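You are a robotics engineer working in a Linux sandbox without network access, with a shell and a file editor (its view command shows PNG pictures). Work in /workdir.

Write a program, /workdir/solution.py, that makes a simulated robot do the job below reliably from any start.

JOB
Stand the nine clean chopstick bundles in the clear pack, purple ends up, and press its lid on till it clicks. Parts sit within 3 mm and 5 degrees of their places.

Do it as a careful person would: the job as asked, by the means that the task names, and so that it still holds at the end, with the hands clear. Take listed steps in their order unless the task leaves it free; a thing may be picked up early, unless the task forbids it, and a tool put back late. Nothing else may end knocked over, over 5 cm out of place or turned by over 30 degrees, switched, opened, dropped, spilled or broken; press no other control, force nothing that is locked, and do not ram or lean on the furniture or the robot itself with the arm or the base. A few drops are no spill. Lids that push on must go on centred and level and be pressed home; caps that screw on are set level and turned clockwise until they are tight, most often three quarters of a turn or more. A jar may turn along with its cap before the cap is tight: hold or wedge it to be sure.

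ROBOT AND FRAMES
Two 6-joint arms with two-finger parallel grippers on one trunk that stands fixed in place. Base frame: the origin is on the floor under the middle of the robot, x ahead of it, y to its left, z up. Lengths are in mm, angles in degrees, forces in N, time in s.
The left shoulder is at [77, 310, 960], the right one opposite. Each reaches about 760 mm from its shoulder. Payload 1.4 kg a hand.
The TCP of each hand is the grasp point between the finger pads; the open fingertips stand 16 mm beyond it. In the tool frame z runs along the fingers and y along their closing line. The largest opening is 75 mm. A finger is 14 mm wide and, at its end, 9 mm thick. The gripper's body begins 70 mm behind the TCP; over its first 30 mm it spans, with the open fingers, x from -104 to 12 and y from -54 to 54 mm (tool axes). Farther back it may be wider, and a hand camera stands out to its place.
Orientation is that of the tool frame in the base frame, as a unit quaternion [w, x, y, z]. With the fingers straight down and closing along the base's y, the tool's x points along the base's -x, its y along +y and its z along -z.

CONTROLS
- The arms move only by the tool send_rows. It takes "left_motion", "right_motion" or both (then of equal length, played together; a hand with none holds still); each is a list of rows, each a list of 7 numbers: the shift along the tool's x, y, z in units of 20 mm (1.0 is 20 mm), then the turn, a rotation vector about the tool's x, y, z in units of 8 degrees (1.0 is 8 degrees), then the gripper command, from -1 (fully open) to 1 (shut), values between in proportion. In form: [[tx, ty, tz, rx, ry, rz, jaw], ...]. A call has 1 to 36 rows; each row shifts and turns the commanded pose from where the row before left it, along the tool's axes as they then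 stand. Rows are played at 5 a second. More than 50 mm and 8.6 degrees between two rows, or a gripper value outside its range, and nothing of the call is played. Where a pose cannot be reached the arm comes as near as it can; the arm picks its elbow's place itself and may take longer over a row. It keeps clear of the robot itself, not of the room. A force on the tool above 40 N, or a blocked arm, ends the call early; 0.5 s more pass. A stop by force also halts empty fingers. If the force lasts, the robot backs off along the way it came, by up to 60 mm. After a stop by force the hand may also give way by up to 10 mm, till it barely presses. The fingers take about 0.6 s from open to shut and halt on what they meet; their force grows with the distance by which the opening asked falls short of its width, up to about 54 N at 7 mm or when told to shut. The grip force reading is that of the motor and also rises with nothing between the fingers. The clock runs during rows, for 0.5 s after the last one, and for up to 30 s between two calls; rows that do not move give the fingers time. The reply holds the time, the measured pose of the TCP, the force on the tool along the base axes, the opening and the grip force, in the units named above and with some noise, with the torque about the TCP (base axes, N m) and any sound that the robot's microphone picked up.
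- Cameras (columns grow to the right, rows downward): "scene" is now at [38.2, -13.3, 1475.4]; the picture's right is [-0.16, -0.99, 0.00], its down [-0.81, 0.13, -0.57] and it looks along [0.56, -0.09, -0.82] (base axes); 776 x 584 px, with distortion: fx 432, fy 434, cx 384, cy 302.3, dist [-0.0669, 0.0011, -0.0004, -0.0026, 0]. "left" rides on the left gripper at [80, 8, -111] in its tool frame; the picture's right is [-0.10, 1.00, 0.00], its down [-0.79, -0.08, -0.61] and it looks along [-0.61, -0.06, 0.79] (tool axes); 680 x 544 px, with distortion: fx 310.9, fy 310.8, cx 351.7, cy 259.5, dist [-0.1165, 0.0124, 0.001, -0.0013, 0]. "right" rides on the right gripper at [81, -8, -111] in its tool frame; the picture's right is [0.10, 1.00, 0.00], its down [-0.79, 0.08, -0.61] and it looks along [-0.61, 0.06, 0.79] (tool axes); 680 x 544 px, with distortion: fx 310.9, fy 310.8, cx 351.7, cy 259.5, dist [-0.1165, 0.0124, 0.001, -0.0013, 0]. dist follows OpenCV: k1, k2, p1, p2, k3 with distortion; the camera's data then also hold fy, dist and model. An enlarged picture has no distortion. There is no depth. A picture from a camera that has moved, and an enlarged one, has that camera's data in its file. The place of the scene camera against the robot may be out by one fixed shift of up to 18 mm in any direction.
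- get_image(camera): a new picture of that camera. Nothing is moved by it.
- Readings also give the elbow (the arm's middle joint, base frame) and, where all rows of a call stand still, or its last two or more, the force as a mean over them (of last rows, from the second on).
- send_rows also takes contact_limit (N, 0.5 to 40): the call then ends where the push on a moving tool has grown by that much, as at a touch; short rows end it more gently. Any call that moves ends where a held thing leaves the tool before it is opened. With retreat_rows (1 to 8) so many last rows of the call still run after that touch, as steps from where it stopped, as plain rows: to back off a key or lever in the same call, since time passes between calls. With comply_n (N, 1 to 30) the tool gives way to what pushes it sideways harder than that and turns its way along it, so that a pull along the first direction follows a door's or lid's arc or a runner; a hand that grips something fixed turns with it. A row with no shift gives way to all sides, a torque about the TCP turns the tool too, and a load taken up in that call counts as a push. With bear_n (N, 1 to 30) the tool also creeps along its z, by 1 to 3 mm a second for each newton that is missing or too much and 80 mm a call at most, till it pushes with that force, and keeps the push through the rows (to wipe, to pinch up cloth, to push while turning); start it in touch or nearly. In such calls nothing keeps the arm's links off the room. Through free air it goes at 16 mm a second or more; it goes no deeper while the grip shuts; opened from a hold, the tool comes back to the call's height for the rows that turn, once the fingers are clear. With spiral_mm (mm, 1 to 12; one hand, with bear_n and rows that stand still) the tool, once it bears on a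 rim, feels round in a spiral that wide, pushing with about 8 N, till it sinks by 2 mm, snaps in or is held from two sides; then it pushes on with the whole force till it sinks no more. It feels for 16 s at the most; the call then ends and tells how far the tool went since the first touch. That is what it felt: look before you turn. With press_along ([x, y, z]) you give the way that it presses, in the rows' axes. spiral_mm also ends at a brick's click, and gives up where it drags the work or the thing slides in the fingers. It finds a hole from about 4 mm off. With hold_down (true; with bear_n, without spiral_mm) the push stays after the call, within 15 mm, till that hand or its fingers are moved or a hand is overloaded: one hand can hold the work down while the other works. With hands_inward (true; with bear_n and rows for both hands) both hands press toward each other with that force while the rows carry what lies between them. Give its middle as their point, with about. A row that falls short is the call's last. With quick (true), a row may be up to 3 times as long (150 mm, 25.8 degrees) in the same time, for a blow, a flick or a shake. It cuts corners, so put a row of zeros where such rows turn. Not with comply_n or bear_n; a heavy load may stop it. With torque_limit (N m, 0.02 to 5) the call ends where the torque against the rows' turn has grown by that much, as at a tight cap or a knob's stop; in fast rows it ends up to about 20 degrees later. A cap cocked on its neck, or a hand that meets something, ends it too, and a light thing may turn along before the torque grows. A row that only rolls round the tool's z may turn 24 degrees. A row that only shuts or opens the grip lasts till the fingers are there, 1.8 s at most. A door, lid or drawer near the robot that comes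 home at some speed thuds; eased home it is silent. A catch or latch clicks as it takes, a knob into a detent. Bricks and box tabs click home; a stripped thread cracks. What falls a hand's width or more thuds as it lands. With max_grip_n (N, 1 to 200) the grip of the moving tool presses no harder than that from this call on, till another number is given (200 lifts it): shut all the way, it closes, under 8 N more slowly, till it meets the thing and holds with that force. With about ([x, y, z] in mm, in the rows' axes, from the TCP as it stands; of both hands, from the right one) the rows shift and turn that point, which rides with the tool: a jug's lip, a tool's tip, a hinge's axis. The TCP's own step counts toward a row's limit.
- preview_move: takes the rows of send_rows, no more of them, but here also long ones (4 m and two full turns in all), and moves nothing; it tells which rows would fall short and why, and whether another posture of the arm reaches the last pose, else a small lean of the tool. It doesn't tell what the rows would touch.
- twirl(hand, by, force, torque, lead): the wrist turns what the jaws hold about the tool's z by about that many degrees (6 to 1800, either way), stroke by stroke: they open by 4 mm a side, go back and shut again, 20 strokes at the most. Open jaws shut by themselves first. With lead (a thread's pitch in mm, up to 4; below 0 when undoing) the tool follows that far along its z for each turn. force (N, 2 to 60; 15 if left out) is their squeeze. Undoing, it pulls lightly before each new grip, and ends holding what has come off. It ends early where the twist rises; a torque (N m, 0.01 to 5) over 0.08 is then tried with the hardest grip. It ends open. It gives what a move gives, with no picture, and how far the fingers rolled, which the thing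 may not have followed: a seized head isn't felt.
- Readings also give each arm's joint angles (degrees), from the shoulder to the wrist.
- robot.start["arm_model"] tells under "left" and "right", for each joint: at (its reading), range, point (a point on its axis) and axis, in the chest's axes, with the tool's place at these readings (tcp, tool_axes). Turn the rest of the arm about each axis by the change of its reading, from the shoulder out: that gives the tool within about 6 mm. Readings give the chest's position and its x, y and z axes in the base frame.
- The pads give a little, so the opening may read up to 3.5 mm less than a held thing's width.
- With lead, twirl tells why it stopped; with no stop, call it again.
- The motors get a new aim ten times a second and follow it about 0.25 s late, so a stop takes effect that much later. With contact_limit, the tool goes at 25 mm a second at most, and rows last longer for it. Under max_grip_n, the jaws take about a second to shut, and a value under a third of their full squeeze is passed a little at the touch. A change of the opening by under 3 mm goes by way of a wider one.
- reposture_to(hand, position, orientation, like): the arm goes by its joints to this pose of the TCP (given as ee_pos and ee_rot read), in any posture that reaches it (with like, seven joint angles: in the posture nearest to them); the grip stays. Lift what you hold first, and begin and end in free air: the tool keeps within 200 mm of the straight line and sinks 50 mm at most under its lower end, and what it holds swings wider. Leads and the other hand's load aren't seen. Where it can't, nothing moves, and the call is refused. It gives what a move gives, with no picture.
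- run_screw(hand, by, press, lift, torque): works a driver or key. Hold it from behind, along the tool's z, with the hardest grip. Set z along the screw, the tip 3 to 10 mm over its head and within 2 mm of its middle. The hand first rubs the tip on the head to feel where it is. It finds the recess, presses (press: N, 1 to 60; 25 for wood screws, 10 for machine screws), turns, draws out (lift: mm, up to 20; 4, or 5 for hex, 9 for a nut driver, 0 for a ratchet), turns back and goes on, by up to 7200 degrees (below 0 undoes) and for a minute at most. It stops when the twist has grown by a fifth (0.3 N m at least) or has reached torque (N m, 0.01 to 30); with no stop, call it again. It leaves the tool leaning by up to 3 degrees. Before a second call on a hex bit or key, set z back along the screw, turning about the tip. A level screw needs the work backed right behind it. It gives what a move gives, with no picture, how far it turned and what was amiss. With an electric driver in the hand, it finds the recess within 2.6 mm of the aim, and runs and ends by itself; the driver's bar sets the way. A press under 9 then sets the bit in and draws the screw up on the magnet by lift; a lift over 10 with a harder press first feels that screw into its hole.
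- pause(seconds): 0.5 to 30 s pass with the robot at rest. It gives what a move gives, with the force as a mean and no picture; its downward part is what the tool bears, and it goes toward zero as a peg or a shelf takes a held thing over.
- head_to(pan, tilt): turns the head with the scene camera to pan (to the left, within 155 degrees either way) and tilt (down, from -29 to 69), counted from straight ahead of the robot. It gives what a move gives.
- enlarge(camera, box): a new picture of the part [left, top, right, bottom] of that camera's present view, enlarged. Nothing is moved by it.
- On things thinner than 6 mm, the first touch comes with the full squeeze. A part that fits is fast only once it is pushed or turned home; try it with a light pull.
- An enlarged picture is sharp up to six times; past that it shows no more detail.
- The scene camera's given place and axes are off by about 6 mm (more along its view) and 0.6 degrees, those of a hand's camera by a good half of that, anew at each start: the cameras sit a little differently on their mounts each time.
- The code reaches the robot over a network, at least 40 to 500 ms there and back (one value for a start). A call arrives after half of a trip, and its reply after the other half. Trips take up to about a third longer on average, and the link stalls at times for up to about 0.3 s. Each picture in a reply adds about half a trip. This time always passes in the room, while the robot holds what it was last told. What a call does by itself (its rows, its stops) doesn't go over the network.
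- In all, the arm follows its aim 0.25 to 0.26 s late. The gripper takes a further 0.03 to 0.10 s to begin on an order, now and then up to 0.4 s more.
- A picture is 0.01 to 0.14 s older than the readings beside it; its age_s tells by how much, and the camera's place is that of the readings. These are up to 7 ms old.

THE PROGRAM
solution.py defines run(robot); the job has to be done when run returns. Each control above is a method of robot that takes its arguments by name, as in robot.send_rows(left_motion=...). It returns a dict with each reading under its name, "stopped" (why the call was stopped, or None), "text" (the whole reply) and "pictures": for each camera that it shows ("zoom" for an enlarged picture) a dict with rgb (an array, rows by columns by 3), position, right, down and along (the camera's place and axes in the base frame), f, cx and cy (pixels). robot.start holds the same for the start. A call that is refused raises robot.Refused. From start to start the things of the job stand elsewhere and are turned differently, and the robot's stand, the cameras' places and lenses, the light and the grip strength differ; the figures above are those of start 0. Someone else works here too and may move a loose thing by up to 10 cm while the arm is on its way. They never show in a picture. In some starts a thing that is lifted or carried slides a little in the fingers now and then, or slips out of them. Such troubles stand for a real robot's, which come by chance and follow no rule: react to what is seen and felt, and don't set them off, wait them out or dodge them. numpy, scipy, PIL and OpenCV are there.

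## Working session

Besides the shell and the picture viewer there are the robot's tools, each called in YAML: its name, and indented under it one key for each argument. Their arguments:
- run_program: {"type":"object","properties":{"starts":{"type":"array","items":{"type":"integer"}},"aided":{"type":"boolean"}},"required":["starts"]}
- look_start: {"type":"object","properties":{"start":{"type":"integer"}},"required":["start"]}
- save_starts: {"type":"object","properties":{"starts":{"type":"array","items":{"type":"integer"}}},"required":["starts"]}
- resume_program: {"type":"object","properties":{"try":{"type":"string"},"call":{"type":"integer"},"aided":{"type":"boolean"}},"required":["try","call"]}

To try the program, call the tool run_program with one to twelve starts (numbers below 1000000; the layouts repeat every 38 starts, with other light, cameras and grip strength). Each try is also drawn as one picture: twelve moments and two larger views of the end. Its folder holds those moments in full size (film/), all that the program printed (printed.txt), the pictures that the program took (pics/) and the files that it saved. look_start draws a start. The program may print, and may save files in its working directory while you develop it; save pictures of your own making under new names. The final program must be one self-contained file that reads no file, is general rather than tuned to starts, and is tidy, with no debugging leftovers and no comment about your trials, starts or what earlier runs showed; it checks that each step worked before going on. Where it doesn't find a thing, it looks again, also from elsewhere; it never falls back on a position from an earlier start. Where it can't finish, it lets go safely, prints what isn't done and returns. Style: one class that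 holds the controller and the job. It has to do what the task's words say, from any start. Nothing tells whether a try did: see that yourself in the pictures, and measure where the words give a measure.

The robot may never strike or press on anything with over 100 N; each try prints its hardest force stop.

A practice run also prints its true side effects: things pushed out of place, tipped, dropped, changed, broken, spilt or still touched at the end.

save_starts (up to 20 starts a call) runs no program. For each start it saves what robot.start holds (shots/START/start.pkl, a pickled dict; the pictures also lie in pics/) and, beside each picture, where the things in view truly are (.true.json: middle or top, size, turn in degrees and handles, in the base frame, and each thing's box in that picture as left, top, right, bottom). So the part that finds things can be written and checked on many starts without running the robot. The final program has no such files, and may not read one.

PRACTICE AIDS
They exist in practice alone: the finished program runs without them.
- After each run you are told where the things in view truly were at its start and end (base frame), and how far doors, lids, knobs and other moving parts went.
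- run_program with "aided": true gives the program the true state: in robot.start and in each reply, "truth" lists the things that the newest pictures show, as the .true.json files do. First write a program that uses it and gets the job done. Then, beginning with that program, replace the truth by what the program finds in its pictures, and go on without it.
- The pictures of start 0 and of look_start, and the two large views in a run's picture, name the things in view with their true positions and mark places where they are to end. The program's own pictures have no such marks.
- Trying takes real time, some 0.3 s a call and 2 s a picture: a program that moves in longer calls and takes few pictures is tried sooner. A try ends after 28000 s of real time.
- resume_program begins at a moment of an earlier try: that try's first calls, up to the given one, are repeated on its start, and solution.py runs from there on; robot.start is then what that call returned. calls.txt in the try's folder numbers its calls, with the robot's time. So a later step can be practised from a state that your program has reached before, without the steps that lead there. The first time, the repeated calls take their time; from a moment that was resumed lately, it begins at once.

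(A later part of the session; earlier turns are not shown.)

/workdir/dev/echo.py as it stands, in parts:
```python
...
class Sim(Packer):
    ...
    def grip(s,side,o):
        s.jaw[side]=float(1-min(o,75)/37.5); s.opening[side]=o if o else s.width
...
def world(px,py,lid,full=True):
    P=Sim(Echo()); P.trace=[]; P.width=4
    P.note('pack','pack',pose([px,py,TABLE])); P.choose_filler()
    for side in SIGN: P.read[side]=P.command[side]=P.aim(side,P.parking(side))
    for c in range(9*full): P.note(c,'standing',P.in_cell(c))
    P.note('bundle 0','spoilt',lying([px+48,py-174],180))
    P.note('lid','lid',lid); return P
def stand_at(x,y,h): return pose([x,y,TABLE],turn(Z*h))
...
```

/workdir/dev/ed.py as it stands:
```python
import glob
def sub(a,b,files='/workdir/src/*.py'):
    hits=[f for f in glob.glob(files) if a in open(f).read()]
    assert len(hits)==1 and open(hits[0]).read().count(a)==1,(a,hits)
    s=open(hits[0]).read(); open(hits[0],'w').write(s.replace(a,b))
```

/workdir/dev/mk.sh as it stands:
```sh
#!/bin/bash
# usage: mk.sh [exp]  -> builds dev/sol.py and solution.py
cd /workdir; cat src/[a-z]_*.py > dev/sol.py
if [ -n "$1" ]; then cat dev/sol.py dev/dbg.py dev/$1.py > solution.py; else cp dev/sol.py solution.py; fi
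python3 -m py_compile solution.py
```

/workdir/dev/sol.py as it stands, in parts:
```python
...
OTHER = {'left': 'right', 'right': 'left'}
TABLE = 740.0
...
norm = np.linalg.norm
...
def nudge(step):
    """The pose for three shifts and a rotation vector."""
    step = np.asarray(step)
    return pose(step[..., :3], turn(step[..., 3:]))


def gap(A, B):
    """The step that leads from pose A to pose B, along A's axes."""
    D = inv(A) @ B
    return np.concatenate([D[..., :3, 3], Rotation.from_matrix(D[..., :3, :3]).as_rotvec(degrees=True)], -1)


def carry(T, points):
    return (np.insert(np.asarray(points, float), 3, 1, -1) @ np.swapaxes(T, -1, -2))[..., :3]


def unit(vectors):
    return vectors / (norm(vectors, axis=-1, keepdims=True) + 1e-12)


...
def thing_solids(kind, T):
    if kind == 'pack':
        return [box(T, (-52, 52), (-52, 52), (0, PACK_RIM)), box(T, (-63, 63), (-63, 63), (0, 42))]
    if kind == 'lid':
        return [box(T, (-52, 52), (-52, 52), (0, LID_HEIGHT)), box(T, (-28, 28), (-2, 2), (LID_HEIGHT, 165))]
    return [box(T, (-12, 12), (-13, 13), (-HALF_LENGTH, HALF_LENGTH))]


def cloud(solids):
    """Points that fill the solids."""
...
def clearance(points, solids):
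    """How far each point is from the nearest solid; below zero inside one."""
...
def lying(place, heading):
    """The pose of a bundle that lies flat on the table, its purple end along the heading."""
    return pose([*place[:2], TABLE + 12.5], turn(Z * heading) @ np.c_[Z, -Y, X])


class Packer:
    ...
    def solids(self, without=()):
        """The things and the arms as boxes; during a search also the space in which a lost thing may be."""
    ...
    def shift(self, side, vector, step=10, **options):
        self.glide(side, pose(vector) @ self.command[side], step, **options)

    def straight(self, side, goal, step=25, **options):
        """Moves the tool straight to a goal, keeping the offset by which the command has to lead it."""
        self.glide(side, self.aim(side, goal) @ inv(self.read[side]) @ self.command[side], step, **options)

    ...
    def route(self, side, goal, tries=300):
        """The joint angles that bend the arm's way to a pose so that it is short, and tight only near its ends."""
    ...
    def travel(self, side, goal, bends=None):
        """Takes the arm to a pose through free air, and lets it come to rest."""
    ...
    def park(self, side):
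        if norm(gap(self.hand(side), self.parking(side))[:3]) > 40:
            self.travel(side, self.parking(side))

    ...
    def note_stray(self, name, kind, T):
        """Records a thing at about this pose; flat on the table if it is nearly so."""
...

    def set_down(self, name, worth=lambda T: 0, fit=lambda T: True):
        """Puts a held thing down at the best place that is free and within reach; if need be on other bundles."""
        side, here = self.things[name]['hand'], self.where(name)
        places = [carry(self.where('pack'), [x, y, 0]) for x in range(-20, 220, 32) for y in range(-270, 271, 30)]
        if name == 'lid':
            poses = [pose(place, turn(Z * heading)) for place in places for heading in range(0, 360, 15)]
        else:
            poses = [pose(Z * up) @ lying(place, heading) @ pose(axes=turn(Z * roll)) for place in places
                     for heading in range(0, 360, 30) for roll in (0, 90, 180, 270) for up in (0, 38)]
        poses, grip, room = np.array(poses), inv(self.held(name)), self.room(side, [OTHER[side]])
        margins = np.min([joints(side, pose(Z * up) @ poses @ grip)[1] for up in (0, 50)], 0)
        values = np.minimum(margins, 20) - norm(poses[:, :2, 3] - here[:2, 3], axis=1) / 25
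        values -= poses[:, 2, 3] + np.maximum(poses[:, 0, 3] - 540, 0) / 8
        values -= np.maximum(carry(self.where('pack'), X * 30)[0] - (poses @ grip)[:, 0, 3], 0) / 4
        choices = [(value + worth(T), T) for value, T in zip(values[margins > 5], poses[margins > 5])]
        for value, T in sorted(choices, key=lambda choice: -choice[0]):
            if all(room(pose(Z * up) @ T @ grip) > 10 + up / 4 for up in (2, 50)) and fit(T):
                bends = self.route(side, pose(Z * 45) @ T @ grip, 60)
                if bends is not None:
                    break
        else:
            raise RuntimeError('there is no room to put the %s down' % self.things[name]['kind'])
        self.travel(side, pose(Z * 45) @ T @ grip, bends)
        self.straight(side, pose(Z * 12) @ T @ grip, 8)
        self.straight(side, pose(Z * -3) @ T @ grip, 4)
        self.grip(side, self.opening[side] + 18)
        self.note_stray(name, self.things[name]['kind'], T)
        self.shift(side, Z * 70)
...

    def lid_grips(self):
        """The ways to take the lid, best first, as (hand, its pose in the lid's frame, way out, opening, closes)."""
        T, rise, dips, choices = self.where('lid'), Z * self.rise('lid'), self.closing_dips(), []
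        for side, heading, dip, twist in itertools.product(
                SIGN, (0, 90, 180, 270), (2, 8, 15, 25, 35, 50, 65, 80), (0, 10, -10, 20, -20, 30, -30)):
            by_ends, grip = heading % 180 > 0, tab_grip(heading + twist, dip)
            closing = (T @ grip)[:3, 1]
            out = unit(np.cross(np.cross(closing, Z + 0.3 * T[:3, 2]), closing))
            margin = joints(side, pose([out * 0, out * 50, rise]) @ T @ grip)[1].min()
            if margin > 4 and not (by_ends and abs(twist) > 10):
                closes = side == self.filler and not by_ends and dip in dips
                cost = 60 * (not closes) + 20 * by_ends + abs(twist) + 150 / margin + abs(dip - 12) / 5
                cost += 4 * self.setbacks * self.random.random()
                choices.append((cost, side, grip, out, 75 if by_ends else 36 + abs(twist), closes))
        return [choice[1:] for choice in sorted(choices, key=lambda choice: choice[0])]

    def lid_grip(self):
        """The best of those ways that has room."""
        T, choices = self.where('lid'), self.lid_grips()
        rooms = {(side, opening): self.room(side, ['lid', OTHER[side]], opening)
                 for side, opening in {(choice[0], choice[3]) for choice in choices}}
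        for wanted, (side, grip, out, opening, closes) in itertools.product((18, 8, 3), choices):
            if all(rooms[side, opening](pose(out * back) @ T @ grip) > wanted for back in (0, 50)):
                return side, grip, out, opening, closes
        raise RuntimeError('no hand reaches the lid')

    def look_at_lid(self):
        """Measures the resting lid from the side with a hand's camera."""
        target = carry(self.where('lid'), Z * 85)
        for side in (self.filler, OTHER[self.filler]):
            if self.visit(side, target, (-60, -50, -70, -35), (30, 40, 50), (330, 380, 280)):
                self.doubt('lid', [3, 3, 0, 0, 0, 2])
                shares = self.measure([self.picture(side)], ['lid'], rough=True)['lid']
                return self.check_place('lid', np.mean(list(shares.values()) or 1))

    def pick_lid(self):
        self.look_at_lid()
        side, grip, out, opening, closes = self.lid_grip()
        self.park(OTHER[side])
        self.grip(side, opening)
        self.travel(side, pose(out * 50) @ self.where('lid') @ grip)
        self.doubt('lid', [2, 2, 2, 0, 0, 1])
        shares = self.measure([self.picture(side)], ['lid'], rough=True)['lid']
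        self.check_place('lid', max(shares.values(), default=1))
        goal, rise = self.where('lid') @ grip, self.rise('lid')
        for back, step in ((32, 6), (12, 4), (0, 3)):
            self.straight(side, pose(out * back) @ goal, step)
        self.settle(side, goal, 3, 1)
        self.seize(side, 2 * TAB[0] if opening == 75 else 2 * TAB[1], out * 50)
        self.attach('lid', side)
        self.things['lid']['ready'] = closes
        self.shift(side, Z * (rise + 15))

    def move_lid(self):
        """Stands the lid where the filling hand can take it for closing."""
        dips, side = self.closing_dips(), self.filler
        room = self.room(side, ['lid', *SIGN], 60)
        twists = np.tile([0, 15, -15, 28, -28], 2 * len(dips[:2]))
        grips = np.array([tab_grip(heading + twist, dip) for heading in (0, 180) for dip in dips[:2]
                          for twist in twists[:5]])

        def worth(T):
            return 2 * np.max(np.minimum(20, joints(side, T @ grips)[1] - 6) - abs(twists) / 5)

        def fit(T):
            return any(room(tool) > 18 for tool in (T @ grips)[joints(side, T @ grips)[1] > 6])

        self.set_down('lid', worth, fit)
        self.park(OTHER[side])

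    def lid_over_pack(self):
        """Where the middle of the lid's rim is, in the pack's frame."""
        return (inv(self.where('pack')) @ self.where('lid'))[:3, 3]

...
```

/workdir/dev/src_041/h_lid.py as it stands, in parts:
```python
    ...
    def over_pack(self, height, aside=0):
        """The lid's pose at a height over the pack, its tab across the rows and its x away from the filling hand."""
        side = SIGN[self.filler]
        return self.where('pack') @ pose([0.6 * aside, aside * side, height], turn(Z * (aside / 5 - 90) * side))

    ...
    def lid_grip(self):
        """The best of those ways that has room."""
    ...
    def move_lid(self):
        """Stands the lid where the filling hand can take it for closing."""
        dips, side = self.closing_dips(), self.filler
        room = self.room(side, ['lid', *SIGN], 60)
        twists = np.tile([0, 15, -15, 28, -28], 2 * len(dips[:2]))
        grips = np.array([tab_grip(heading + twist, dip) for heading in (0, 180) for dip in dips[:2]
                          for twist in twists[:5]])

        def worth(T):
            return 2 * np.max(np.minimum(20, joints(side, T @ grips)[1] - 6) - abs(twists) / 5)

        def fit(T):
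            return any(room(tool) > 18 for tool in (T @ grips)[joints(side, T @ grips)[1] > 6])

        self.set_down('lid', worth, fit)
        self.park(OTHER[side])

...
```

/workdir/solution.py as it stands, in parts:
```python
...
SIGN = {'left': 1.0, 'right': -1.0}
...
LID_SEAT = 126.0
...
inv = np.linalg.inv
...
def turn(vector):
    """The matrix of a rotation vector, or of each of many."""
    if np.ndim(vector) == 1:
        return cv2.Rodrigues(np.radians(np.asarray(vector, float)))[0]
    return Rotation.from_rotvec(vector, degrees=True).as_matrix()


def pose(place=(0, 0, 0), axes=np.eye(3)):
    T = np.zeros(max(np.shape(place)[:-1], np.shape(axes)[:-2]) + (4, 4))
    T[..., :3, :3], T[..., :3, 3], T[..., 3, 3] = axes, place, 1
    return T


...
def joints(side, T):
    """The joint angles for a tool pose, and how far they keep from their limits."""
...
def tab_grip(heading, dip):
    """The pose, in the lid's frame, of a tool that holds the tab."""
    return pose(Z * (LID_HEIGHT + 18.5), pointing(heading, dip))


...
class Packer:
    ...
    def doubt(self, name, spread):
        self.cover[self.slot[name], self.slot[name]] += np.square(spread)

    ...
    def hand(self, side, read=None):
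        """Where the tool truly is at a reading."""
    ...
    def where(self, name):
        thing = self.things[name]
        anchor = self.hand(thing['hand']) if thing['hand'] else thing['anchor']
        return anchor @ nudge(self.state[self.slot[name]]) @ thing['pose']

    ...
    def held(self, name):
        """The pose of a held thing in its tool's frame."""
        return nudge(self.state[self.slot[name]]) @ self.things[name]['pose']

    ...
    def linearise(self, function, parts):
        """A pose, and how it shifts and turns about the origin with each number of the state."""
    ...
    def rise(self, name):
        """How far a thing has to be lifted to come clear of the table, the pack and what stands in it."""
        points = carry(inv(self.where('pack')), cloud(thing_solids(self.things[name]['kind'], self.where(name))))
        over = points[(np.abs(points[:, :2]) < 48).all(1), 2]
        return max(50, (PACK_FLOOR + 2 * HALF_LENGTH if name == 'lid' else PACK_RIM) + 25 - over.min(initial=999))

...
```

View /workdir/pics/m.png

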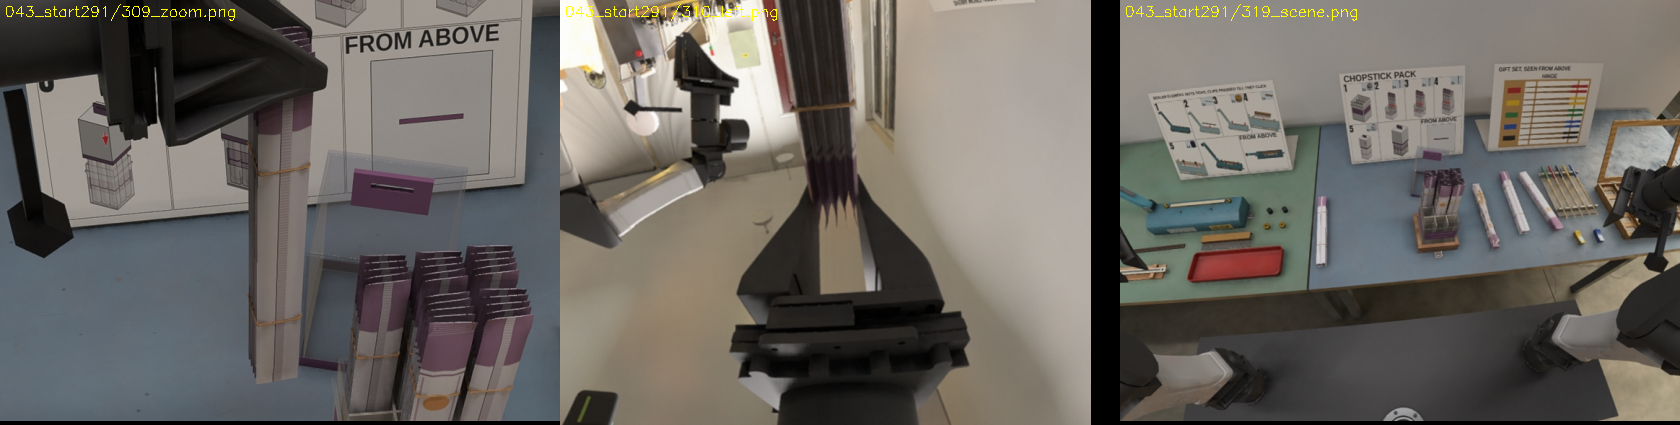

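```bash
cd /workdir/dev; export OMP_NUM_THREADS=1 OPENBLAS_NUM_THREADS=1; cp -r ../src src_042; cat dbg.py | grep -n 'def \|over_pack\|filler' | head -60; python3 - <<'E'
from ed import sub
sub('''    def over_pack(self, height, aside=0):
        """The lid's pose at a height over the pack, its tab across the rows and its x away from the filling hand."""
        side = SIGN[self.filler]
        return self.where('pack') @ pose([0.6 * aside, aside * side, height], turn(Z * (aside / 5 - 90) * side))

    def closing_dips(self):
        """How far the fingers that hold the tab may dip, if they are to put the lid on."""
        return [dip for dip in (2, 8, 15, 25, 35) if all(
            joints(self.filler, self.over_pack(*place) @ tab_grip(0, dip))[1] > 6
            for place in ((LID_SEAT - 15, 0), (280, 0), (280, 125)))] or [2]
''','''    def over_pack(self, height, aside=0, side='left'):
        """The lid's pose at a height over the pack or toward one side of it, its tab across the rows."""
        way = SIGN[side]
        return self.where('pack') @ pose([0.6 * aside, aside * way, height], turn(Z * (aside / 5 - 90) * way))

    def closing_dips(self, side):
        """How far a hand's fingers may dip on the tab, if they are to put the lid on."""
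        return [dip for dip in (2, 8, 15, 25, 35) if all(
            joints(side, self.over_pack(*place, side) @ tab_grip(0, dip))[1] > 11
            for place in ((LID_SEAT - 15, 0), (280, 0), (280, 125)))] or [2] * (side == self.filler)
''')
sub('''        T, rise, dips, choices = self.where('lid'), Z * self.rise('lid'), self.closing_dips(), []
''','''        T, rise, choices = self.where('lid'), Z * self.rise('lid'), []
        dips = {side: self.closing_dips(side) for side in SIGN}
''')
sub('''                closes = side == self.filler and not by_ends and dip in dips
                cost = 60 * (not closes) + 20 * by_ends + abs(twist) + 150 / margin + abs(dip - 12) / 5
                cost += 4 * self.setbacks * self.random.random()
''','''                closes = not by_ends and dip in dips[side]
                cost = 60 * (not closes) + 20 * by_ends + abs(twist) + 150 / margin + abs(dip - 12) / 5
                cost += 10 * (side != self.filler) + 4 * self.setbacks * self.random.random()
''')
sub('''        flip = turn(Z * 180 * (self.held('lid')[2, 0] < 0))
        return self.over_pack(height, aside) @ pose(axes=flip) @ inv(self.held('lid'))''','''        flip = turn(Z * 180 * (self.held('lid')[2, 0] < 0))
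        return self.over_pack(height, aside, self.things['lid']['hand']) @ pose(axes=flip) @ inv(self.held('lid'))''')
sub('''"""The filling hand's pose when its lid is at a place over the pack."""''','''"""The tool's pose when its lid is at a place over the pack."""''')
sub('''        side, lowest = self.filler, np.inf''','''        side, lowest = self.things['lid']['hand'], np.inf''')
sub('''        self.doubt(self.filler + ' play', [2.5] * 3 + [0] * 3)
        T, slopes = self.linearise(lambda: self.where('lid'), ['lid', self.filler, self.filler + ' play'])''','''        side = self.things['lid']['hand']
        self.doubt(side + ' play', [2.5] * 3 + [0] * 3)
        T, slopes = self.linearise(lambda: self.where('lid'), ['lid', side, side + ' play'])''')
sub('''        side = self.filler
        for offset in [(0, 0), (0, 0), (0, 0)''','''        side = self.things['lid']['hand']
        for offset in [(0, 0), (0, 0), (0, 0)''')
E
sed -i 's/dips, side = self.closing_dips(), self.filler/dips, side = self.closing_dips(self.filler), self.filler/' ../src/h_lid.py; ./mk.sh; cp plain_042.py ../solution.py
cat > e5.py <<'E'
from echo import *
import collections
rng=np.random.default_rng(1); C=collections.Counter()
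for i in range(120):
    px,py=rng.choice([335,385,435,485]),rng.choice([-150,-100,-50,0,50]); x,y,h=px+rng.uniform(135,260),py+rng.uniform(-25,30),rng.uniform(-90,90)
    x=min(x,705)
    P=world(px,py,stand_at(x,y,h))
    try: side,grip,out,op,cl=P.lid_grip()
    except RuntimeError: print(px,py,round(x-px),round(h),'none'); C['none']+=1; continue
    C[side==P.filler,cl]+=1
    if not cl: print(px,py,round(x-px),round(h),P.filler,side,op,'dip %.0f'%np.degrees(np.arcsin(-grip[2,2])))
print(C)
E
time python3 e5.py
```

```text
7:    def __init__(s, robot): s.robot=robot; s.start=robot.start; s.Refused=robot.Refused; s.n=0; s.log=[]; s.truth=robot.start.get('truth')
8:    def __getattr__(s, name):
9:        def call(**k):
15:    def save(s):
19:    def say(self,*a): self.notes.append(' '.join([str(self.robot.n)]+[str(x) for x in a]))
20:    def flush(self): pickle.dump(self.snaps,open('snaps.pkl','wb')); open('notes.txt','w').write('\n'.join(self.notes)+'\n')
21:    def picture(self,camera,around=None):
23:    def measure(self,views,names,*a,**k):
31:    def snap(self,tag):
35:    def check_slide(self,name,views):
41:    def look_around(self):
43:    def survey(self):
48:    def overlay(self,view,names,file=None,k=2):
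435 -50 138 7 left left 75 dip 15
485 -150 185 -43 left right 75 dip 15
435 -150 256 -69 left right 75 dip 35
335 -150 237 52 left right 36 dip 15
485 -150 220 -75 left right 75 dip 35
435 -100 136 40 left right 66 dip 50
435 -100 136 -14 left right 75 dip 25
435 -150 214 41 left right 36 dip 8
485 -50 154 -18 left right 75 dip 15
435 -100 241 42 left right 36 dip 15
435 -150 184 61 left right 36 dip 15
435 -100 257 35 left right 36 dip 25
485 0 183 1 left left 75 dip 2
435 -150 158 13 left left 75 dip 2
435 -150 254 2 left right 36 dip 35
335 -150 157 7 left left 75 dip 15
335 -150 180 18 left left 75 dip 15
335 -150 145 -15 left left 75 dip 8
485 -50 147 21 left left 75 dip 15
485 -100 204 0 left right 66 dip 35
485 50 142 11 right left 75 dip 15
385 -150 145 14 left left 75 dip 15
485 -150 213 -46 left right 75 dip 15
335 -50 200 7 left left 75 dip 15
485 -100 220 74 left right 46 dip 2
385 -50 173 -3 left left 75 dip 15
335 50 218 -10 right right 75 dip 15
485 -150 220 60 left right 36 dip 8
485 -100 220 86 left right 56 dip 2
385 -150 195 21 left left 75 dip 8
485 -100 148 25 left left 75 dip 8
335 0 162 8 left left 75 dip 15
435 -50 155 -14 left right 75 dip 15
485 50 160 -19 right right 75 dip 8
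385 50 147 -8 right right 75 dip 15
Counter({(True, True): 57, (False, True): 28, (False, False): 19, (True, False): 16})
real	0m47.013s
user	0m46.151s
sys	0m0.318s
```

```bash
cd /workdir/dev; export OMP_NUM_THREADS=1 OPENBLAS_NUM_THREADS=1; python3 - <<'E'
from ed import sub
s=open('../src/f_pick.py').read()
old=s[s.index('    def set_down(self'):]
sub(old,'''    def places(self, name, side, grip, worth):
        """The poses in which a hand with this grip reaches to put a thing down, best first."""
        here = self.where(name)
        places = [carry(self.where('pack'), [x, y, 0]) for x in range(-20, 250, 32) for y in range(-270, 271, 30)]
        if name == 'lid':
            poses = [pose(place, turn(Z * heading)) for place in places for heading in range(0, 360, 15)]
        else:
            poses = [pose(Z * up) @ lying(place, heading) @ pose(axes=turn(Z * roll)) for place in places
                     for heading in range(0, 360, 30) for roll in (0, 90, 180, 270) for up in (0, 38)]
        poses = np.array(poses)
        margins = np.min([joints(side, pose(Z * up) @ poses @ grip)[1] for up in (0, 50)], 0)
        values = worth(poses) + np.minimum(margins, 15) - norm(poses[:, :2, 3] - here[:2, 3], axis=1) / 20
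        values -= poses[:, 2, 3] + np.maximum(poses[:, 0, 3] - 540, 0) / 8
        values -= np.maximum(carry(self.where('pack'), X * 30)[0] - (poses @ grip)[:, 0, 3], 0) / 4
        return poses[margins > 5][np.argsort(-values[margins > 5])]

    def let_down(self, name, T):
        """Lowers a held thing into a resting pose, and lets go of it."""
        side, grip = self.things[name]['hand'], inv(self.held(name))
        self.straight(side, pose(Z * 12) @ T @ grip, 8)
        self.straight(side, pose(Z * -3) @ T @ grip, 4)
        self.grip(side, self.opening[side] + 18)
        self.note_stray(name, self.things[name]['kind'], T)
        self.shift(side, Z * 70)

    def set_down(self, name, worth=lambda poses: 0, fit=lambda T: True):
        """Puts a held thing down at the best place that is free and within reach; if need be on other bundles."""
        side, grip = self.things[name]['hand'], inv(self.held(name))
        room = self.room(side, [OTHER[side]])
        for T in self.places(name, side, grip, worth):
            if all(room(pose(Z * up) @ T @ grip) > 10 + up / 4 for up in (2, 50)) and fit(T):
                bends = self.route(side, pose(Z * 45) @ T @ grip, 60)
                if bends is not None:
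                    self.travel(side, pose(Z * 45) @ T @ grip, bends)
                    return self.let_down(name, T)
        raise RuntimeError('there is no room to put the %s down' % self.things[name]['kind'])
''')
s=open('../src/h_lid.py').read()
old=s[s.index('    def lid_grips(self'):s.index('    def look_at_lid(self')]
sub(old,'''    def lid_grips(self):
        """The ways to take the lid, best first: hand, its pose in the lid's frame, way out, twist, opening, closes."""
        T, rise, choices = self.where('lid'), Z * self.rise('lid'), []
        dips = {side: self.closing_dips(side) for side in SIGN}
        for side, heading, dip, twist in itertools.product(
                SIGN, (0, 90, 180, 270), (2, 8, 15, 25, 35, 50, 65, 80), (0, 10, -10, 20, -20, 30, -30)):
            by_ends, grip = heading % 180 > 0, tab_grip(heading + twist, dip)
            closing = (T @ grip)[:3, 1]
            out = unit(np.cross(np.cross(closing, Z + 0.3 * T[:3, 2]), closing))
            margin = joints(side, pose([out * 0, out * 50, rise]) @ T @ grip)[1].min()
            if margin > 4 and not (by_ends and abs(twist) > 10):
                closes = not by_ends and dip in dips[side]
                cost = 60 * (not closes) + 20 * by_ends + abs(twist) + 150 / margin + abs(dip - 12) / 5
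                cost += 10 * (side != self.filler) + 4 * self.setbacks * self.random.random()
                choices.append((cost, side, grip, out, twist, 75 if by_ends else 36 + abs(twist), closes))
        return [choice[1:] for choice in sorted(choices, key=lambda choice: choice[0])]

    def lid_grip(self):
        """The best of those ways that has room and, if possible, closes the pack or allows a low move."""
        T, choices, roomy = self.where('lid'), self.lid_grips(), []
        room = lru_cache(None)(lambda side, opening: self.room(side, ['lid', OTHER[side]], opening))
        for wanted, (side, grip, out, twist, opening, closes) in itertools.product(((18, 999), (8, 18), (2, 8)), choices):
            if wanted[0] < min(room(side, opening)(pose(out * back) @ T @ grip) for back in (0, 50)) <= wanted[1]:
                roomy.append((side, grip, out, opening, closes))
                squared = pose(axes=turn(Z * -twist)) @ grip
                if closes or len(roomy) < 16 and self.low_move(side, T @ grip, squared) is not None:
                    return roomy[-1]
        if not roomy:
            raise RuntimeError('no hand reaches the lid')
        return roomy[0]

    def readiness(self):
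        """Two tests of the upright lid's poses: how well a hand reaches its tab for closing, and if it has room to."""
        grips = [(side, tab_grip(heading + twist, dip), abs(twist)) for side in SIGN for heading in (0, 180)
                 for dip in self.closing_dips(side)[:2] for twist in (0, 15, -15, 28, -28)]
        rooms = {side: self.room(side, ['lid', *SIGN], 60) for side in SIGN}

        def worth(poses):
            return 2 * np.max([np.minimum(joints(side, poses @ grip)[1], 20) - twist / 5
                               for side, grip, twist in grips], 0)

        def fit(T):
            return any(joints(side, T @ grip)[1] > 9 and rooms[side](T @ grip) > 18 for side, grip, twist in grips)

        return worth, fit

    def low_move(self, side, tool, grip):
        """The best pose for closing to which a tool can take the upright lid in a straight line, low and level."""
        worth, fit = self.readiness()
        room, others = self.room(side, ['lid', OTHER[side]], 60), self.solids(without=['lid', *SIGN])
        lid = cloud(thing_solids('lid', inv(grip)))
        spare = np.linspace(min(clearance(carry(tool, lid), others).min() - 4, 15), 15, 8)
        for T in self.places('lid', side, grip, worth)[:300] if (tool @ inv(grip))[2, 2] > 0.97 else ():
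            tools = tool @ nudge(np.linspace(0, gap(tool, pose(Z * 25) @ T @ grip), 9)[1:])
            if (joints(side, tools)[1].min() > 4 and room(T @ grip) > 10
                    and np.all(clearance(carry(tools, lid), others).min(1) > spare)
                    and all(room(way) > 8 for way in tools) and fit(T)):
                return T
        return None

''')
s=open('../src/h_lid.py').read()
old=s[s.index('    def move_lid(self'):s.index('    def lid_over_pack(self')]
sub(old,'''    def move_lid(self):
        """Stands the lid where a hand can take it for closing."""
        side, grip = self.things['lid']['hand'], inv(self.held('lid'))
        T = self.low_move(side, self.hand(side), grip)
        if T is None:
            self.shift(side, Z * 35)
            self.set_down('lid', *self.readiness())
        else:
            self.straight(side, pose(Z * 25) @ T @ grip, 15)
            self.let_down('lid', T)
        self.park(OTHER[self.filler])

''')
sub('''        self.things['lid']['ready'] = closes
        self.shift(side, Z * (rise + 15))''','''        self.things['lid']['ready'] = closes
        self.shift(side, Z * (rise + 15 if closes else rise - 20))''')
E
./mk.sh; cp plain_042.py ../solution.py; awk 'length>120' sol.py
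cat > e6.py <<'E'
from echo import *
import collections,warnings; warnings.simplefilter('ignore')
rng=np.random.default_rng(1); C=collections.Counter(); k=int(sys.argv[1])
for i in range(120):
    px,py=rng.choice([335,385,435,485]),rng.choice([-150,-100,-50,0,50]); x,y,h=px+rng.uniform(135,260),py+rng.uniform(-25,30),rng.uniform(-90,90)
    x=min(x,705)
    if i%2!=k: continue
    P=world(px,py,stand_at(x,y,h)); t=time.time(); log=[]
    try:
        for n in range(4):
            P.pick_lid(); side=P.things['lid']['hand']
            if P.things['lid']['ready']: log.append(side+' closes'); break
            P.trace=[]; P.move_lid(); Ts=np.array([q[1] for q in P.trace]); T=P.where('lid')
            log.append('%s moves to %s up %.0f tilt %.0f'%(side,np.round(T[:2,3]-[px,py]),Ts[:,2,3].max()-TABLE,np.degrees(np.arccos(min(1,Ts[:,2,2].min())))))
    except RuntimeError as e: log.append(str(e))
    if len(log)>1 or 'closes' not in log[0]: print(px,py,round(x-px),round(h),log,'%.0fs'%(time.time()-t),flush=True)
E
(timeout 170 python3 e6.py 0 > o0 2>&1 &  timeout 170 python3 e6.py 1 > o1 2>&1; wait); cat o0 o1
```

```text
        for wanted, (side, grip, out, twist, opening, closes) in itertools.product(((18, 999), (8, 18), (2, 8)), choices):
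435 -50 138 7 ['left moves to [140.  90.] up 29 tilt 0', 'left closes'] 4s
485 -150 185 -43 ['right moves to [172.   0.] up 28 tilt 0', 'left closes'] 3s
335 -150 237 52 ['right moves to [204.  60.] up 29 tilt 0', 'left closes'] 2s
435 -150 214 41 ['right moves to [140.  60.] up 29 tilt 0', 'left closes'] 7s
435 -100 241 42 ['right moves to [140.  30.] up 29 tilt 0', 'left closes'] 2s
435 -100 257 35 ['right moves to [140.  30.] up 30 tilt 0', 'left closes'] 4s
435 -150 158 13 ['left moves to [108. 150.] up 29 tilt 0', 'left closes'] 2s
335 -150 180 18 ['left moves to [172.  60.] up 29 tilt 0', 'left closes'] 2s
335 -150 145 -15 ['left moves to [172.  30.] up 29 tilt 0', 'left closes'] 4s
485 -50 147 21 ['left moves to [ 44. 150.] up 65 tilt 8', 'left closes'] 17s
385 -150 145 14 ['left moves to [140.  90.] up 29 tilt 0', 'left closes'] 3s
335 -50 200 7 ['left moves to [204.   0.] up 27 tilt 0', 'right closes'] 2s
385 -50 173 -3 ['left moves to [172. -30.] up 29 tilt 0', 'right closes'] 3s
485 -150 220 60 ['right moves to [ 44. 150.] up 674 tilt 62', 'left closes'] 15s
385 -150 195 21 ['left moves to [140.  90.] up 29 tilt 0', 'left closes'] 2s
435 -150 256 -69 ['right moves to [108. 150.] up 30 tilt 0', 'left closes'] 4s
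485 -150 220 -75 ['right moves to [ 44. 150.] up 335 tilt 18', 'left closes'] 8s
435 -100 136 40 ['left moves to [108. 150.] up 29 tilt 0', 'left closes'] 6s
435 -100 136 -14 ['right moves to [172.   0.] up 29 tilt 0', 'left closes'] 5s
435 -150 184 61 ['right moves to [140.  60.] up 29 tilt 0', 'left closes'] 3s
485 0 183 1 ['left moves to [ 76. 180.] up 30 tilt 0', 'left closes'] 3s
435 -150 254 2 ['right moves to [204.   0.] up 29 tilt 0', 'left closes'] 7s
335 -150 157 7 ['left moves to [172.  60.] up 29 tilt 0', 'left closes'] 3s
485 -100 204 0 ['right moves to [ 44. 150.] up 507 tilt 42', 'left closes'] 9s
485 50 142 11 ['left moves to [ 44. 150.] up 65 tilt 14', 'left closes'] 12s
485 -150 213 -46 ['right moves to [172.   0.] up 29 tilt 0', 'left closes'] 3s
485 -100 220 74 ['right moves to [ 44. 150.] up 282 tilt 20', 'left closes'] 15s
335 50 218 -10 ['right moves to [204. -30.] up 29 tilt 0', 'left closes'] 2s
485 -100 220 86 ['right moves to [ 44. 150.] up 195 tilt 9', 'left closes'] 13s
485 -100 148 25 ['left moves to [108. 180.] up 30 tilt 0', 'left closes'] 3s
335 0 162 8 ['left moves to [172.   0.] up 29 tilt 0', 'right closes'] 2s
435 -50 155 -14 ['right moves to [172.   0.] up 29 tilt 0', 'left closes'] 8s
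385 50 147 -8 ['right moves to [172.   0.] up 29 tilt 0', 'left closes'] 3s
```

```bash
cd /workdir/dev; export OMP_NUM_THREADS=1 OPENBLAS_NUM_THREADS=1; python3 - <<'E'
from ed import sub
sub('''hand, its pose in the lid's frame, way out, twist, opening, closes."""''','''hand, heading and dip on the tab, twist, way out, opening, closes."""''')
sub('''choices.append((cost, side, grip, out, twist, 75 if by_ends else 36 + abs(twist), closes))''','''choices.append((cost, side, heading, dip, twist, out, 75 if by_ends else 36 + abs(twist), closes))''')
s=open('../src/h_lid.py').read()
old=s[s.index('    def lid_grip(self'):s.index('    def readiness(self')]
sub(old,'''    def lid_grip(self):
        """The best of those ways that has room and, if possible, closes the pack or allows a low move."""
        T, roomy = self.where('lid'), {}
        room = lru_cache(None)(lambda side, opening: self.room(side, ['lid', OTHER[side]], opening))
        for wanted, choice in itertools.product((18, 8, 2), self.lid_grips()):
            side, heading, dip, twist, out, opening, closes = choice
            grip, way = tab_grip(heading + twist, dip), choice[:3]
            if way not in roomy and all(room(side, opening)(pose(out * back) @ T @ grip) > wanted for back in (0, 50)):
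                roomy[way] = side, grip, out, opening, closes
                if closes or len(roomy) < 25 and self.low_move(side, T @ grip, tab_grip(heading, dip)) is not None:
                    return roomy[way]
        if not roomy:
            raise RuntimeError('no hand reaches the lid')
        return next(iter(roomy.values()))

''')
E
./mk.sh; cp plain_042.py ../solution.py; awk 'length>120' sol.py
cat > e7.py <<'E'
from echo import *
import collections,warnings; warnings.simplefilter('ignore')
k=int(sys.argv[1])
cases=[(485,-150,220,0,60),(485,-150,220,0,-75),(485,-100,204,0,0),(485,-100,220,0,74),(485,-100,220,0,86),(485,-50,147,0,21),(485,50,142,0,11),(435,-100,259,-12,90),(435,-50,248,1,29),(485,-100,171,-10,28),(485,-100,203,-4,76),(485,-100,171,0,60),(485,-150,171,0,28),(485,-150,180,0,76)]
for px,py,x,y,h in cases[k::2]:
    x+=px;y+=py
    P=world(px,py,stand_at(x,y,h)); t=time.time(); log=[]
    try:
        for n in range(4):
            P.pick_lid(); side=P.things['lid']['hand']
            if P.things['lid']['ready']: log.append(side+' closes'); break
            P.trace=[]; o=P.opening[side]; P.move_lid(); Ts=np.array([q[1] for q in P.trace]); T=P.where('lid')
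            log.append('%s (%d) moves to %s up %.0f tilt %.0f'%(side,o,np.round(T[:2,3]-[px,py]),Ts[:,2,3].max()-TABLE,np.degrees(np.arccos(min(1,Ts[:,2,2].min())))))
    except RuntimeError as e: log.append(str(e))
    print(px,py,round(x-px),round(h),log,'%.0fs'%(time.time()-t),flush=True)
E
(timeout 170 python3 e7.py 0 > o0 2>&1 &  timeout 170 python3 e7.py 1 > o1 2>&1; wait); cat o0 o1
```

```text
485 -150 220 60 ['right (4) moves to [ 44. 150.] up 257 tilt 35', 'left closes'] 11s
485 -100 204 0 ['right (4) moves to [ 44. 150.] up 221 tilt 27', 'left closes'] 5s
485 -100 220 86 ['right (4) moves to [ 44. 150.] up 483 tilt 44', 'left closes'] 10s
485 50 142 11 ['left (56) moves to [ 44. 150.] up 81 tilt 10', 'left closes'] 10s
435 -50 248 29 ['right closes'] 1s
485 -100 203 76 ['right (4) moves to [ 44. 150.] up 385 tilt 41', 'left closes'] 12s
485 -150 171 28 ['left (56) moves to [108. 150.] up 30 tilt 0', 'left closes'] 7s
485 -150 220 -75 ['right (56) moves to [ 44. 150.] up 505 tilt 50', 'left closes'] 6s
485 -100 220 74 ['right (4) moves to [ 44. 150.] up 483 tilt 48', 'left closes'] 10s
485 -50 147 21 ['right closes'] 6s
435 -100 259 90 ['right (4) moves to [140.  30.] up 29 tilt 0', 'left closes'] 5s
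485 -100 171 28 ['left (56) moves to [ 76. 210.] up 30 tilt 0', 'left closes'] 3s
485 -100 171 60 ['left (56) moves to [108. 180.] up 30 tilt 0', 'left closes'] 9s
485 -150 180 76 ['right (4) moves to [ 44. 150.] up 111 tilt 5', 'left closes'] 11s
```

```bash
cd /workdir/dev; export OMP_NUM_THREADS=1 OPENBLAS_NUM_THREADS=1; python3 - <<'E'
from ed import sub
s=open('../src/h_lid.py').read()
old=s[s.index('    def low_move(self'):s.index('    def look_at_lid(self')]
sub(old,'''    def low_move(self, side, tool, grip, worth, fit):
        """The best pose to which a tool can take the upright lid in a straight line, low and level."""
        room, others = self.room(side, ['lid', OTHER[side]], 60), self.solids(without=['lid', *SIGN])
        lid = cloud(thing_solids('lid', inv(grip)))
        spare = np.linspace(min(clearance(carry(tool, lid), others).min() - 4, 15), 15, 8)
        for T in self.places('lid', side, grip, worth)[:500] if (tool @ inv(grip))[2, 2] > 0.97 else ():
            tools = tool @ nudge(np.linspace(0, gap(tool, pose(Z * 25) @ T @ grip), 9)[1:])
            if (room(T @ grip) > 10 and joints(side, tools)[1].min() > 4
                    and np.all(clearance(carry(tools, lid), others).min(1) > spare)
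                    and all(room(way) > 8 for way in tools) and fit(T)):
                return T
        return None

''')
sub('''        T, roomy = self.where('lid'), {}
''','''        T, tests, roomy = self.where('lid'), self.readiness(), {}
''')
sub('''len(roomy) < 25 and self.low_move(side, T @ grip, tab_grip(heading, dip)) is not None:''','''len(roomy) < 20 and self.low_move(side, T @ grip, tab_grip(heading, dip), *tests) is not None:''')
s=open('../src/h_lid.py').read()
old=s[s.index('    def move_lid(self'):s.index('    def lid_over_pack(self')]
sub(old,'''    def move_lid(self):
        """Stands the lid where a hand can take it for closing, or at least nearer to the filling hand."""
        def nearer(T):
            return SIGN[self.filler] * (T[1, 3] - self.where('lid')[1, 3]) > 35

        side, grip, (worth, fit) = self.things['lid']['hand'], inv(self.held('lid')), self.readiness()
        for test in (fit,) if side == self.filler else (fit, nearer):
            T = self.low_move(side, self.hand(side), grip, worth, test)
            if T is not None:
                self.straight(side, pose(Z * 25) @ T @ grip, 15)
                self.let_down('lid', T)
                break
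        else:
            self.shift(side, Z * 35)
            self.set_down('lid', worth, fit)
        self.park(OTHER[self.filler])

''')
E
./mk.sh; cp plain_042.py ../solution.py; awk 'length>120' sol.py
(timeout 170 python3 e7.py 0 > o0 2>&1 &  timeout 170 python3 e7.py 1 > o1 2>&1; wait); cat o0 o1
```

```text
                if closes or len(roomy) < 20 and self.low_move(side, T @ grip, tab_grip(heading, dip), *tests) is not None:
485 -150 220 60 ['right (4) moves to [ 44. 150.] up 257 tilt 35', 'left closes'] 18s
485 -100 204 0 ['right (4) moves to [ 44. 150.] up 221 tilt 27', 'left closes'] 9s
485 -100 220 86 ['right (4) moves to [ 44. 150.] up 483 tilt 44', 'left closes'] 14s
485 50 142 11 ['left (56) moves to [108. 180.] up 30 tilt 0', 'left closes'] 7s
435 -50 248 29 ['right closes'] 1s
485 -100 203 76 ['right (4) moves to [ 44. 150.] up 385 tilt 41', 'left closes'] 13s
485 -150 171 28 ['left (56) moves to [108. 150.] up 30 tilt 0', 'left closes'] 9s
485 -150 220 -75 ['right (56) moves to [172.   0.] up 29 tilt 0', 'left closes'] 4s
485 -100 220 74 ['right (4) moves to [ 44. 150.] up 483 tilt 48', 'left closes'] 13s
485 -50 147 21 ['left (56) moves to [172.   0.] up 29 tilt 0', 'right closes'] 4s
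435 -100 259 90 ['right (4) moves to [140.  60.] up 29 tilt 0', 'left closes'] 4s
485 -100 171 28 ['left (56) moves to [ 76. 210.] up 30 tilt 0', 'left closes'] 2s
485 -100 171 60 ['left (56) moves to [108. 180.] up 30 tilt 0', 'left closes'] 9s
485 -150 180 76 ['right (4) moves to [ 44. 150.] up 111 tilt 5', 'left closes'] 15s
```

```bash
cd /workdir/dev; export OMP_NUM_THREADS=1 OPENBLAS_NUM_THREADS=1; cat > e8.py <<'E'
from echo import *
import collections,warnings; warnings.simplefilter('ignore')
for px,py,x,y,h in [(485,-100,203,-4,76),(485,-100,204,0,0)]:
    P=world(px,py,stand_at(x+px,y+py,h)); P.pick_lid(); side='right'; grip=inv(P.held('lid')); tool=P.hand(side); worth,fit=P.readiness()
    print(np.round(joints(side,tool)[0]), 'dip',np.degrees(np.arcsin(-grip[2,2])))
    room, others = P.room(side, ['lid', OTHER[side]], 60), P.solids(without=['lid', *SIGN]); lid = cloud(thing_solids('lid', inv(grip)))
    pl=P.places('lid',side,grip,worth); print(len(pl))
    for i,T in enumerate(pl):
        tools = tool @ nudge(np.linspace(0, gap(tool, pose(Z * 25) @ T @ grip), 9)[1:])
        if T[1,3]>py-20 and room(T@grip)>0:
            r=min(room(w) for w in tools); c=clearance(carry(tools, lid), others).min()
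            if r>-10 and c>0: print(i,np.round(T[:2,3]-[px,py]),round(np.degrees(np.arctan2(T[1,0],T[0,0]))),'room %.0f path %.0f lid %.0f margin %.0f'%(room(T@grip),r,c,joints(side,tools)[1].min()),fit(T))
E
python3 e8.py | head -70
```

```text
[  4.  72.  46. -21.  72.  -6.] dip 2.000000021184318
1244
450 [140.   0.] 75 room 18 path 28 lid 13 margin 16 True
456 [140.  30.] 75 room 17 path 26 lid 13 margin 16 True
479 [140.  60.] 75 room 15 path 15 lid 13 margin 17 True
487 [140.  90.] 90 room 3 path 3 lid 25 margin 11 True
546 [140.  60.] 90 room 27 path 27 lid 25 margin 8 True
647 [172.  60.] 75 room 20 path 20 lid 45 margin 17 True
768 [172.  30.] 75 room 45 path 45 lid 45 margin 16 False
807 [172.   0.] 75 room 41 path 55 lid 45 margin 16 False
831 [140.   0.] 60 room 5 path 14 lid 6 margin 18 False
852 [204.  60.] 75 room 25 path 25 lid 52 margin 11 False
865 [172.   0.] 45 room 16 path 22 lid 35 margin 20 False
876 [204.  30.] 75 room 49 path 49 lid 52 margin 15 False
881 [204.  30.] 45 room 1 path 1 lid 42 margin 20 False
896 [172.  30.] 60 room 25 path 25 lid 38 margin 18 False
901 [204.   0.] 75 room 45 path 66 lid 52 margin 16 False
924 [172.   0.] 60 room 31 path 37 lid 38 margin 18 False
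938 [204.   0.] 45 room 29 path 29 lid 42 margin 20 False
940 [204.  60.] 60 room 4 path 4 lid 45 margin 19 False
957 [236.  30.] 45 room 8 path 8 lid 10 margin 20 False
991 [204.  30.] 60 room 30 path 30 lid 45 margin 18 False
1012 [236.   0.] 45 room 34 path 34 lid 10 margin 20 False
1014 [204.   0.] 60 room 46 path 56 lid 45 margin 18 False
1019 [236.  60.] 60 room 11 path 11 lid 13 margin 16 False
1065 [236.  30.] 60 room 36 path 36 lid 13 margin 17 False
1097 [236.   0.] 60 room 41 path 41 lid 13 margin 18 False
[15. 57. 49. 20. 12. -9.] dip 35.0000001970764
1064
94 [ 44. 180.] 15 room 60 path -10 lid 6 margin 34 True
106 [ 76. 150.] 0 room 48 path -10 lid 0 margin 33 True
150 [108. 120.] 0 room 22 path -10 lid 5 margin 30 True
167 [ 44. 240.] 15 room 102 path -10 lid 23 margin 22 True
169 [ 76. 210.] 30 room 54 path -10 lid 35 margin 29 True
194 [108. 150.] 15 room 29 path -10 lid 23 margin 28 True
278 [140. 150.] 30 room 2 path -8 lid 48 margin 22 True
307 [ 44. 240.] 45 room 56 path -9 lid 30 margin 30 True
315 [ 76. 210.] 45 room 25 path -10 lid 35 margin 28 True
333 [ 44. 270.] 45 room 76 path -9 lid 35 margin 22 True
474 [140. 150.] 15 room 30 path -6 lid 46 margin 15 True
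496 [108. 210.] 30 room 43 path -9 lid 47 margin 13 True
502 [ 44. 210.] 60 room 4 path -7 lid 22 margin 30 True
515 [-20. 240.] 15 room 126 path -10 lid 1 margin 39 True
569 [108. 210.] 45 room 25 path -8 lid 43 margin 13 True
600 [-20. 270.] 45 room 104 path -9 lid 17 margin 37 True
640 [-20. 270.] 60 room 71 path -10 lid 18 margin 36 True
642 [ 12. 240.] 75 room 22 path -8 lid 16 margin 32 True
660 [140.  60.] 60 room 1 path 5 lid 6 margin 24 False
687 [204.  30.] 30 room 2 path 7 lid 45 margin 14 False
694 [140.  30.] 60 room 6 path 12 lid 6 margin 25 False
699 [172.  30.] 45 room 5 path 11 lid 35 margin 23 False
729 [140.   0.] 60 room 15 path 15 lid 6 margin 26 False
732 [204.   0.] 30 room 12 path 20 lid 45 margin 21 False
766 [172.   0.] 45 room 18 path 21 lid 35 margin 24 False
```

```bash
cd /workdir/dev; export OMP_NUM_THREADS=1 OPENBLAS_NUM_THREADS=1; python3 - <<'E'
from ed import sub
sub('''        for T in self.places('lid', side, grip, worth)[:500] if (tool @ inv(grip))[2, 2] > 0.97 else ():
            tools = tool @ nudge(np.linspace(0, gap(tool, pose(Z * 25) @ T @ grip), 9)[1:])
            if (room(T @ grip) > 10 and joints(side, tools)[1].min() > 4
                    and np.all(clearance(carry(tools, lid), others).min(1) > spare)
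                    and all(room(way) > 8 for way in tools) and fit(T)):
                return T
''','''        for T in self.places('lid', side, grip, worth) if (tool @ inv(grip))[2, 2] > 0.97 else ():
            tools = tool @ nudge(np.linspace(0, gap(tool, pose(Z * 25) @ T @ grip), 9)[1:])
            if (np.all(clearance(carry(tools, lid), others).min(1) > spare) and joints(side, tools)[1].min() > 4
                    and all(room(way) > 10 for way in (T @ grip, *tools)) and fit(T)):
                return T
''')
sub('''                if closes or len(roomy) < 20 and self.low_move(side, T @ grip, tab_grip(heading, dip), *tests) is not None:
''','''                squared = tab_grip(heading, dip)
                if closes or len(roomy) < 12 and self.low_move(side, T @ grip, squared, *tests) is not None:
''')
E
./mk.sh; cp plain_042.py ../solution.py; awk 'length>120' sol.py
(timeout 170 python3 e7.py 0 > o0 2>&1 &  timeout 170 python3 e7.py 1 > o1 2>&1; wait); cat o0 o1; sed -n 15,60p dbg.py
```

```text
485 -150 220 60 ['right (4) moves to [ 44. 150.] up 257 tilt 35', 'left closes'] 34s
485 -100 204 0 ['right (4) moves to [ 44. 150.] up 221 tilt 27', 'left closes'] 10s
485 -100 220 86 ['right (4) moves to [140.  60.] up 29 tilt 0', 'left closes'] 5s
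485 50 142 11 ['left (56) moves to [172.   0.] up 29 tilt 0', 'right closes'] 4s
435 -50 248 29 ['right closes'] 1s
485 -100 203 76 ['right (4) moves to [140.  60.] up 29 tilt 0', 'left closes'] 4s
485 -150 171 28 ['left (56) moves to [108. 150.] up 30 tilt 0', 'left closes'] 16s
485 -150 220 -75 ['right (56) moves to [172.   0.] up 29 tilt 0', 'left closes'] 4s
485 -100 220 74 ['right (4) moves to [140.  60.] up 29 tilt 0', 'left closes'] 5s
485 -50 147 21 ['left (56) moves to [172.   0.] up 29 tilt 0', 'right closes'] 4s
435 -100 259 90 ['right (4) moves to [140.  60.] up 29 tilt 0', 'left closes'] 4s
485 -100 171 28 ['left (56) moves to [ 76. 210.] up 30 tilt 0', 'left closes'] 3s
485 -100 171 60 ['right (4) moves to [172.  60.] up 29 tilt 0', 'left closes'] 5s
485 -150 180 76 ['right (4) moves to [ 44. 150.] up 111 tilt 5', 'left closes'] 27s
    def save(s):
        pickle.dump((s.start,s.log),open('log.pkl','wb'))
class Dbg(Packer):
    debug=[]; notes=[]; shots=0
    def say(self,*a): self.notes.append(' '.join([str(self.robot.n)]+[str(x) for x in a]))
    def flush(self): pickle.dump(self.snaps,open('snaps.pkl','wb')); open('notes.txt','w').write('\n'.join(self.notes)+'\n')
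    def picture(self,camera,around=None):
        v=super().picture(camera,around); v['rgb']=np.asarray(list(self.robot.last['pictures'].values())[0]['rgb']); v['n']=self.robot.n; return v
    def measure(self,views,names,*a,**k):
        before={n:self.where(n) for n in names}
        r=super().measure(views,names,*a,**k)
        f=lambda d:' '.join('%s%d'%(k[:2],min(9,v*10)) for k,v in sorted(d.items()))
        if len(names)==1: self.say('measure',[v['camera'] for v in views],names[0],f(r[names[0]]),'moved',gap(before[names[0]],self.where(names[0])))
        else: self.say('measure',[v['camera'] for v in views],'|'.join(n[-2:].strip()+':'+''.join('%d'%min(9,v*10) for k,v in sorted(r[n].items())) for n in names))
        for v in views: cv2.imwrite('o_%03d.jpg'%v['n'],self.overlay(v,names))
        return r
    def snap(self,tag):
        import copy
        self.snaps.append((tag,self.robot.n,copy.deepcopy({k:v for k,v in self.__dict__.items() if k not in('robot','whole','reply','snaps','recover')}),self.robot.truth))
    snaps=[]
    def check_slide(self,name,views):
        g=inv(self.held(name))[2,3]; c={s:self.purple_end(views,name,s) for s in range(-100,101,10) if abs(g-s)<120}
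        far=max((s for s in c if abs(s)>15),key=c.get)
        self.say('slide',name,'grip %.0f at0 %.2f far %d %.2f'%(g,c.get(0,-9),far,c[far]))
        self.snap(('slide',name,[v['n'] for v in views]))
        super().check_slide(name,views)
    def look_around(self):
        v=super().look_around(); self.snap(('looked',[x['n'] for x in v],[x['eye'] for x in v])); return v
    def survey(self):
        super().survey(); self.snap(('surveyed',)); p=self.where('pack')[:3,3]
        for n in self.resting()+self.named('spoilt'):
            if self.things[n].get('stray') or self.things[n]['kind']=='spoilt': self.say('   ',n,self.things[n]['kind'],self.where(n)[:3,3]-p,'z',(self.where(n)[:3,2]*100).round())
        self.say('surveyed',len(self.named('bundle')),'+',len(self.named('standing')))
    def overlay(self,view,names,file=None,k=2):
        im=cv2.resize(view['rgb'][...,::-1].copy(),None,fx=k,fy=k,interpolation=cv2.INTER_CUBIC)
        for s in self.sightings([view],names):
            for p in project(view,s['eye'],s['points']):
                cv2.circle(im,tuple(np.int32((p*k+(k-1)/2)*16).tolist()),36,(0,0,255) if s['is_line'] else (0,170,0),-1,cv2.LINE_AA,4)
        if file: cv2.imwrite(file,im)
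        return im
```

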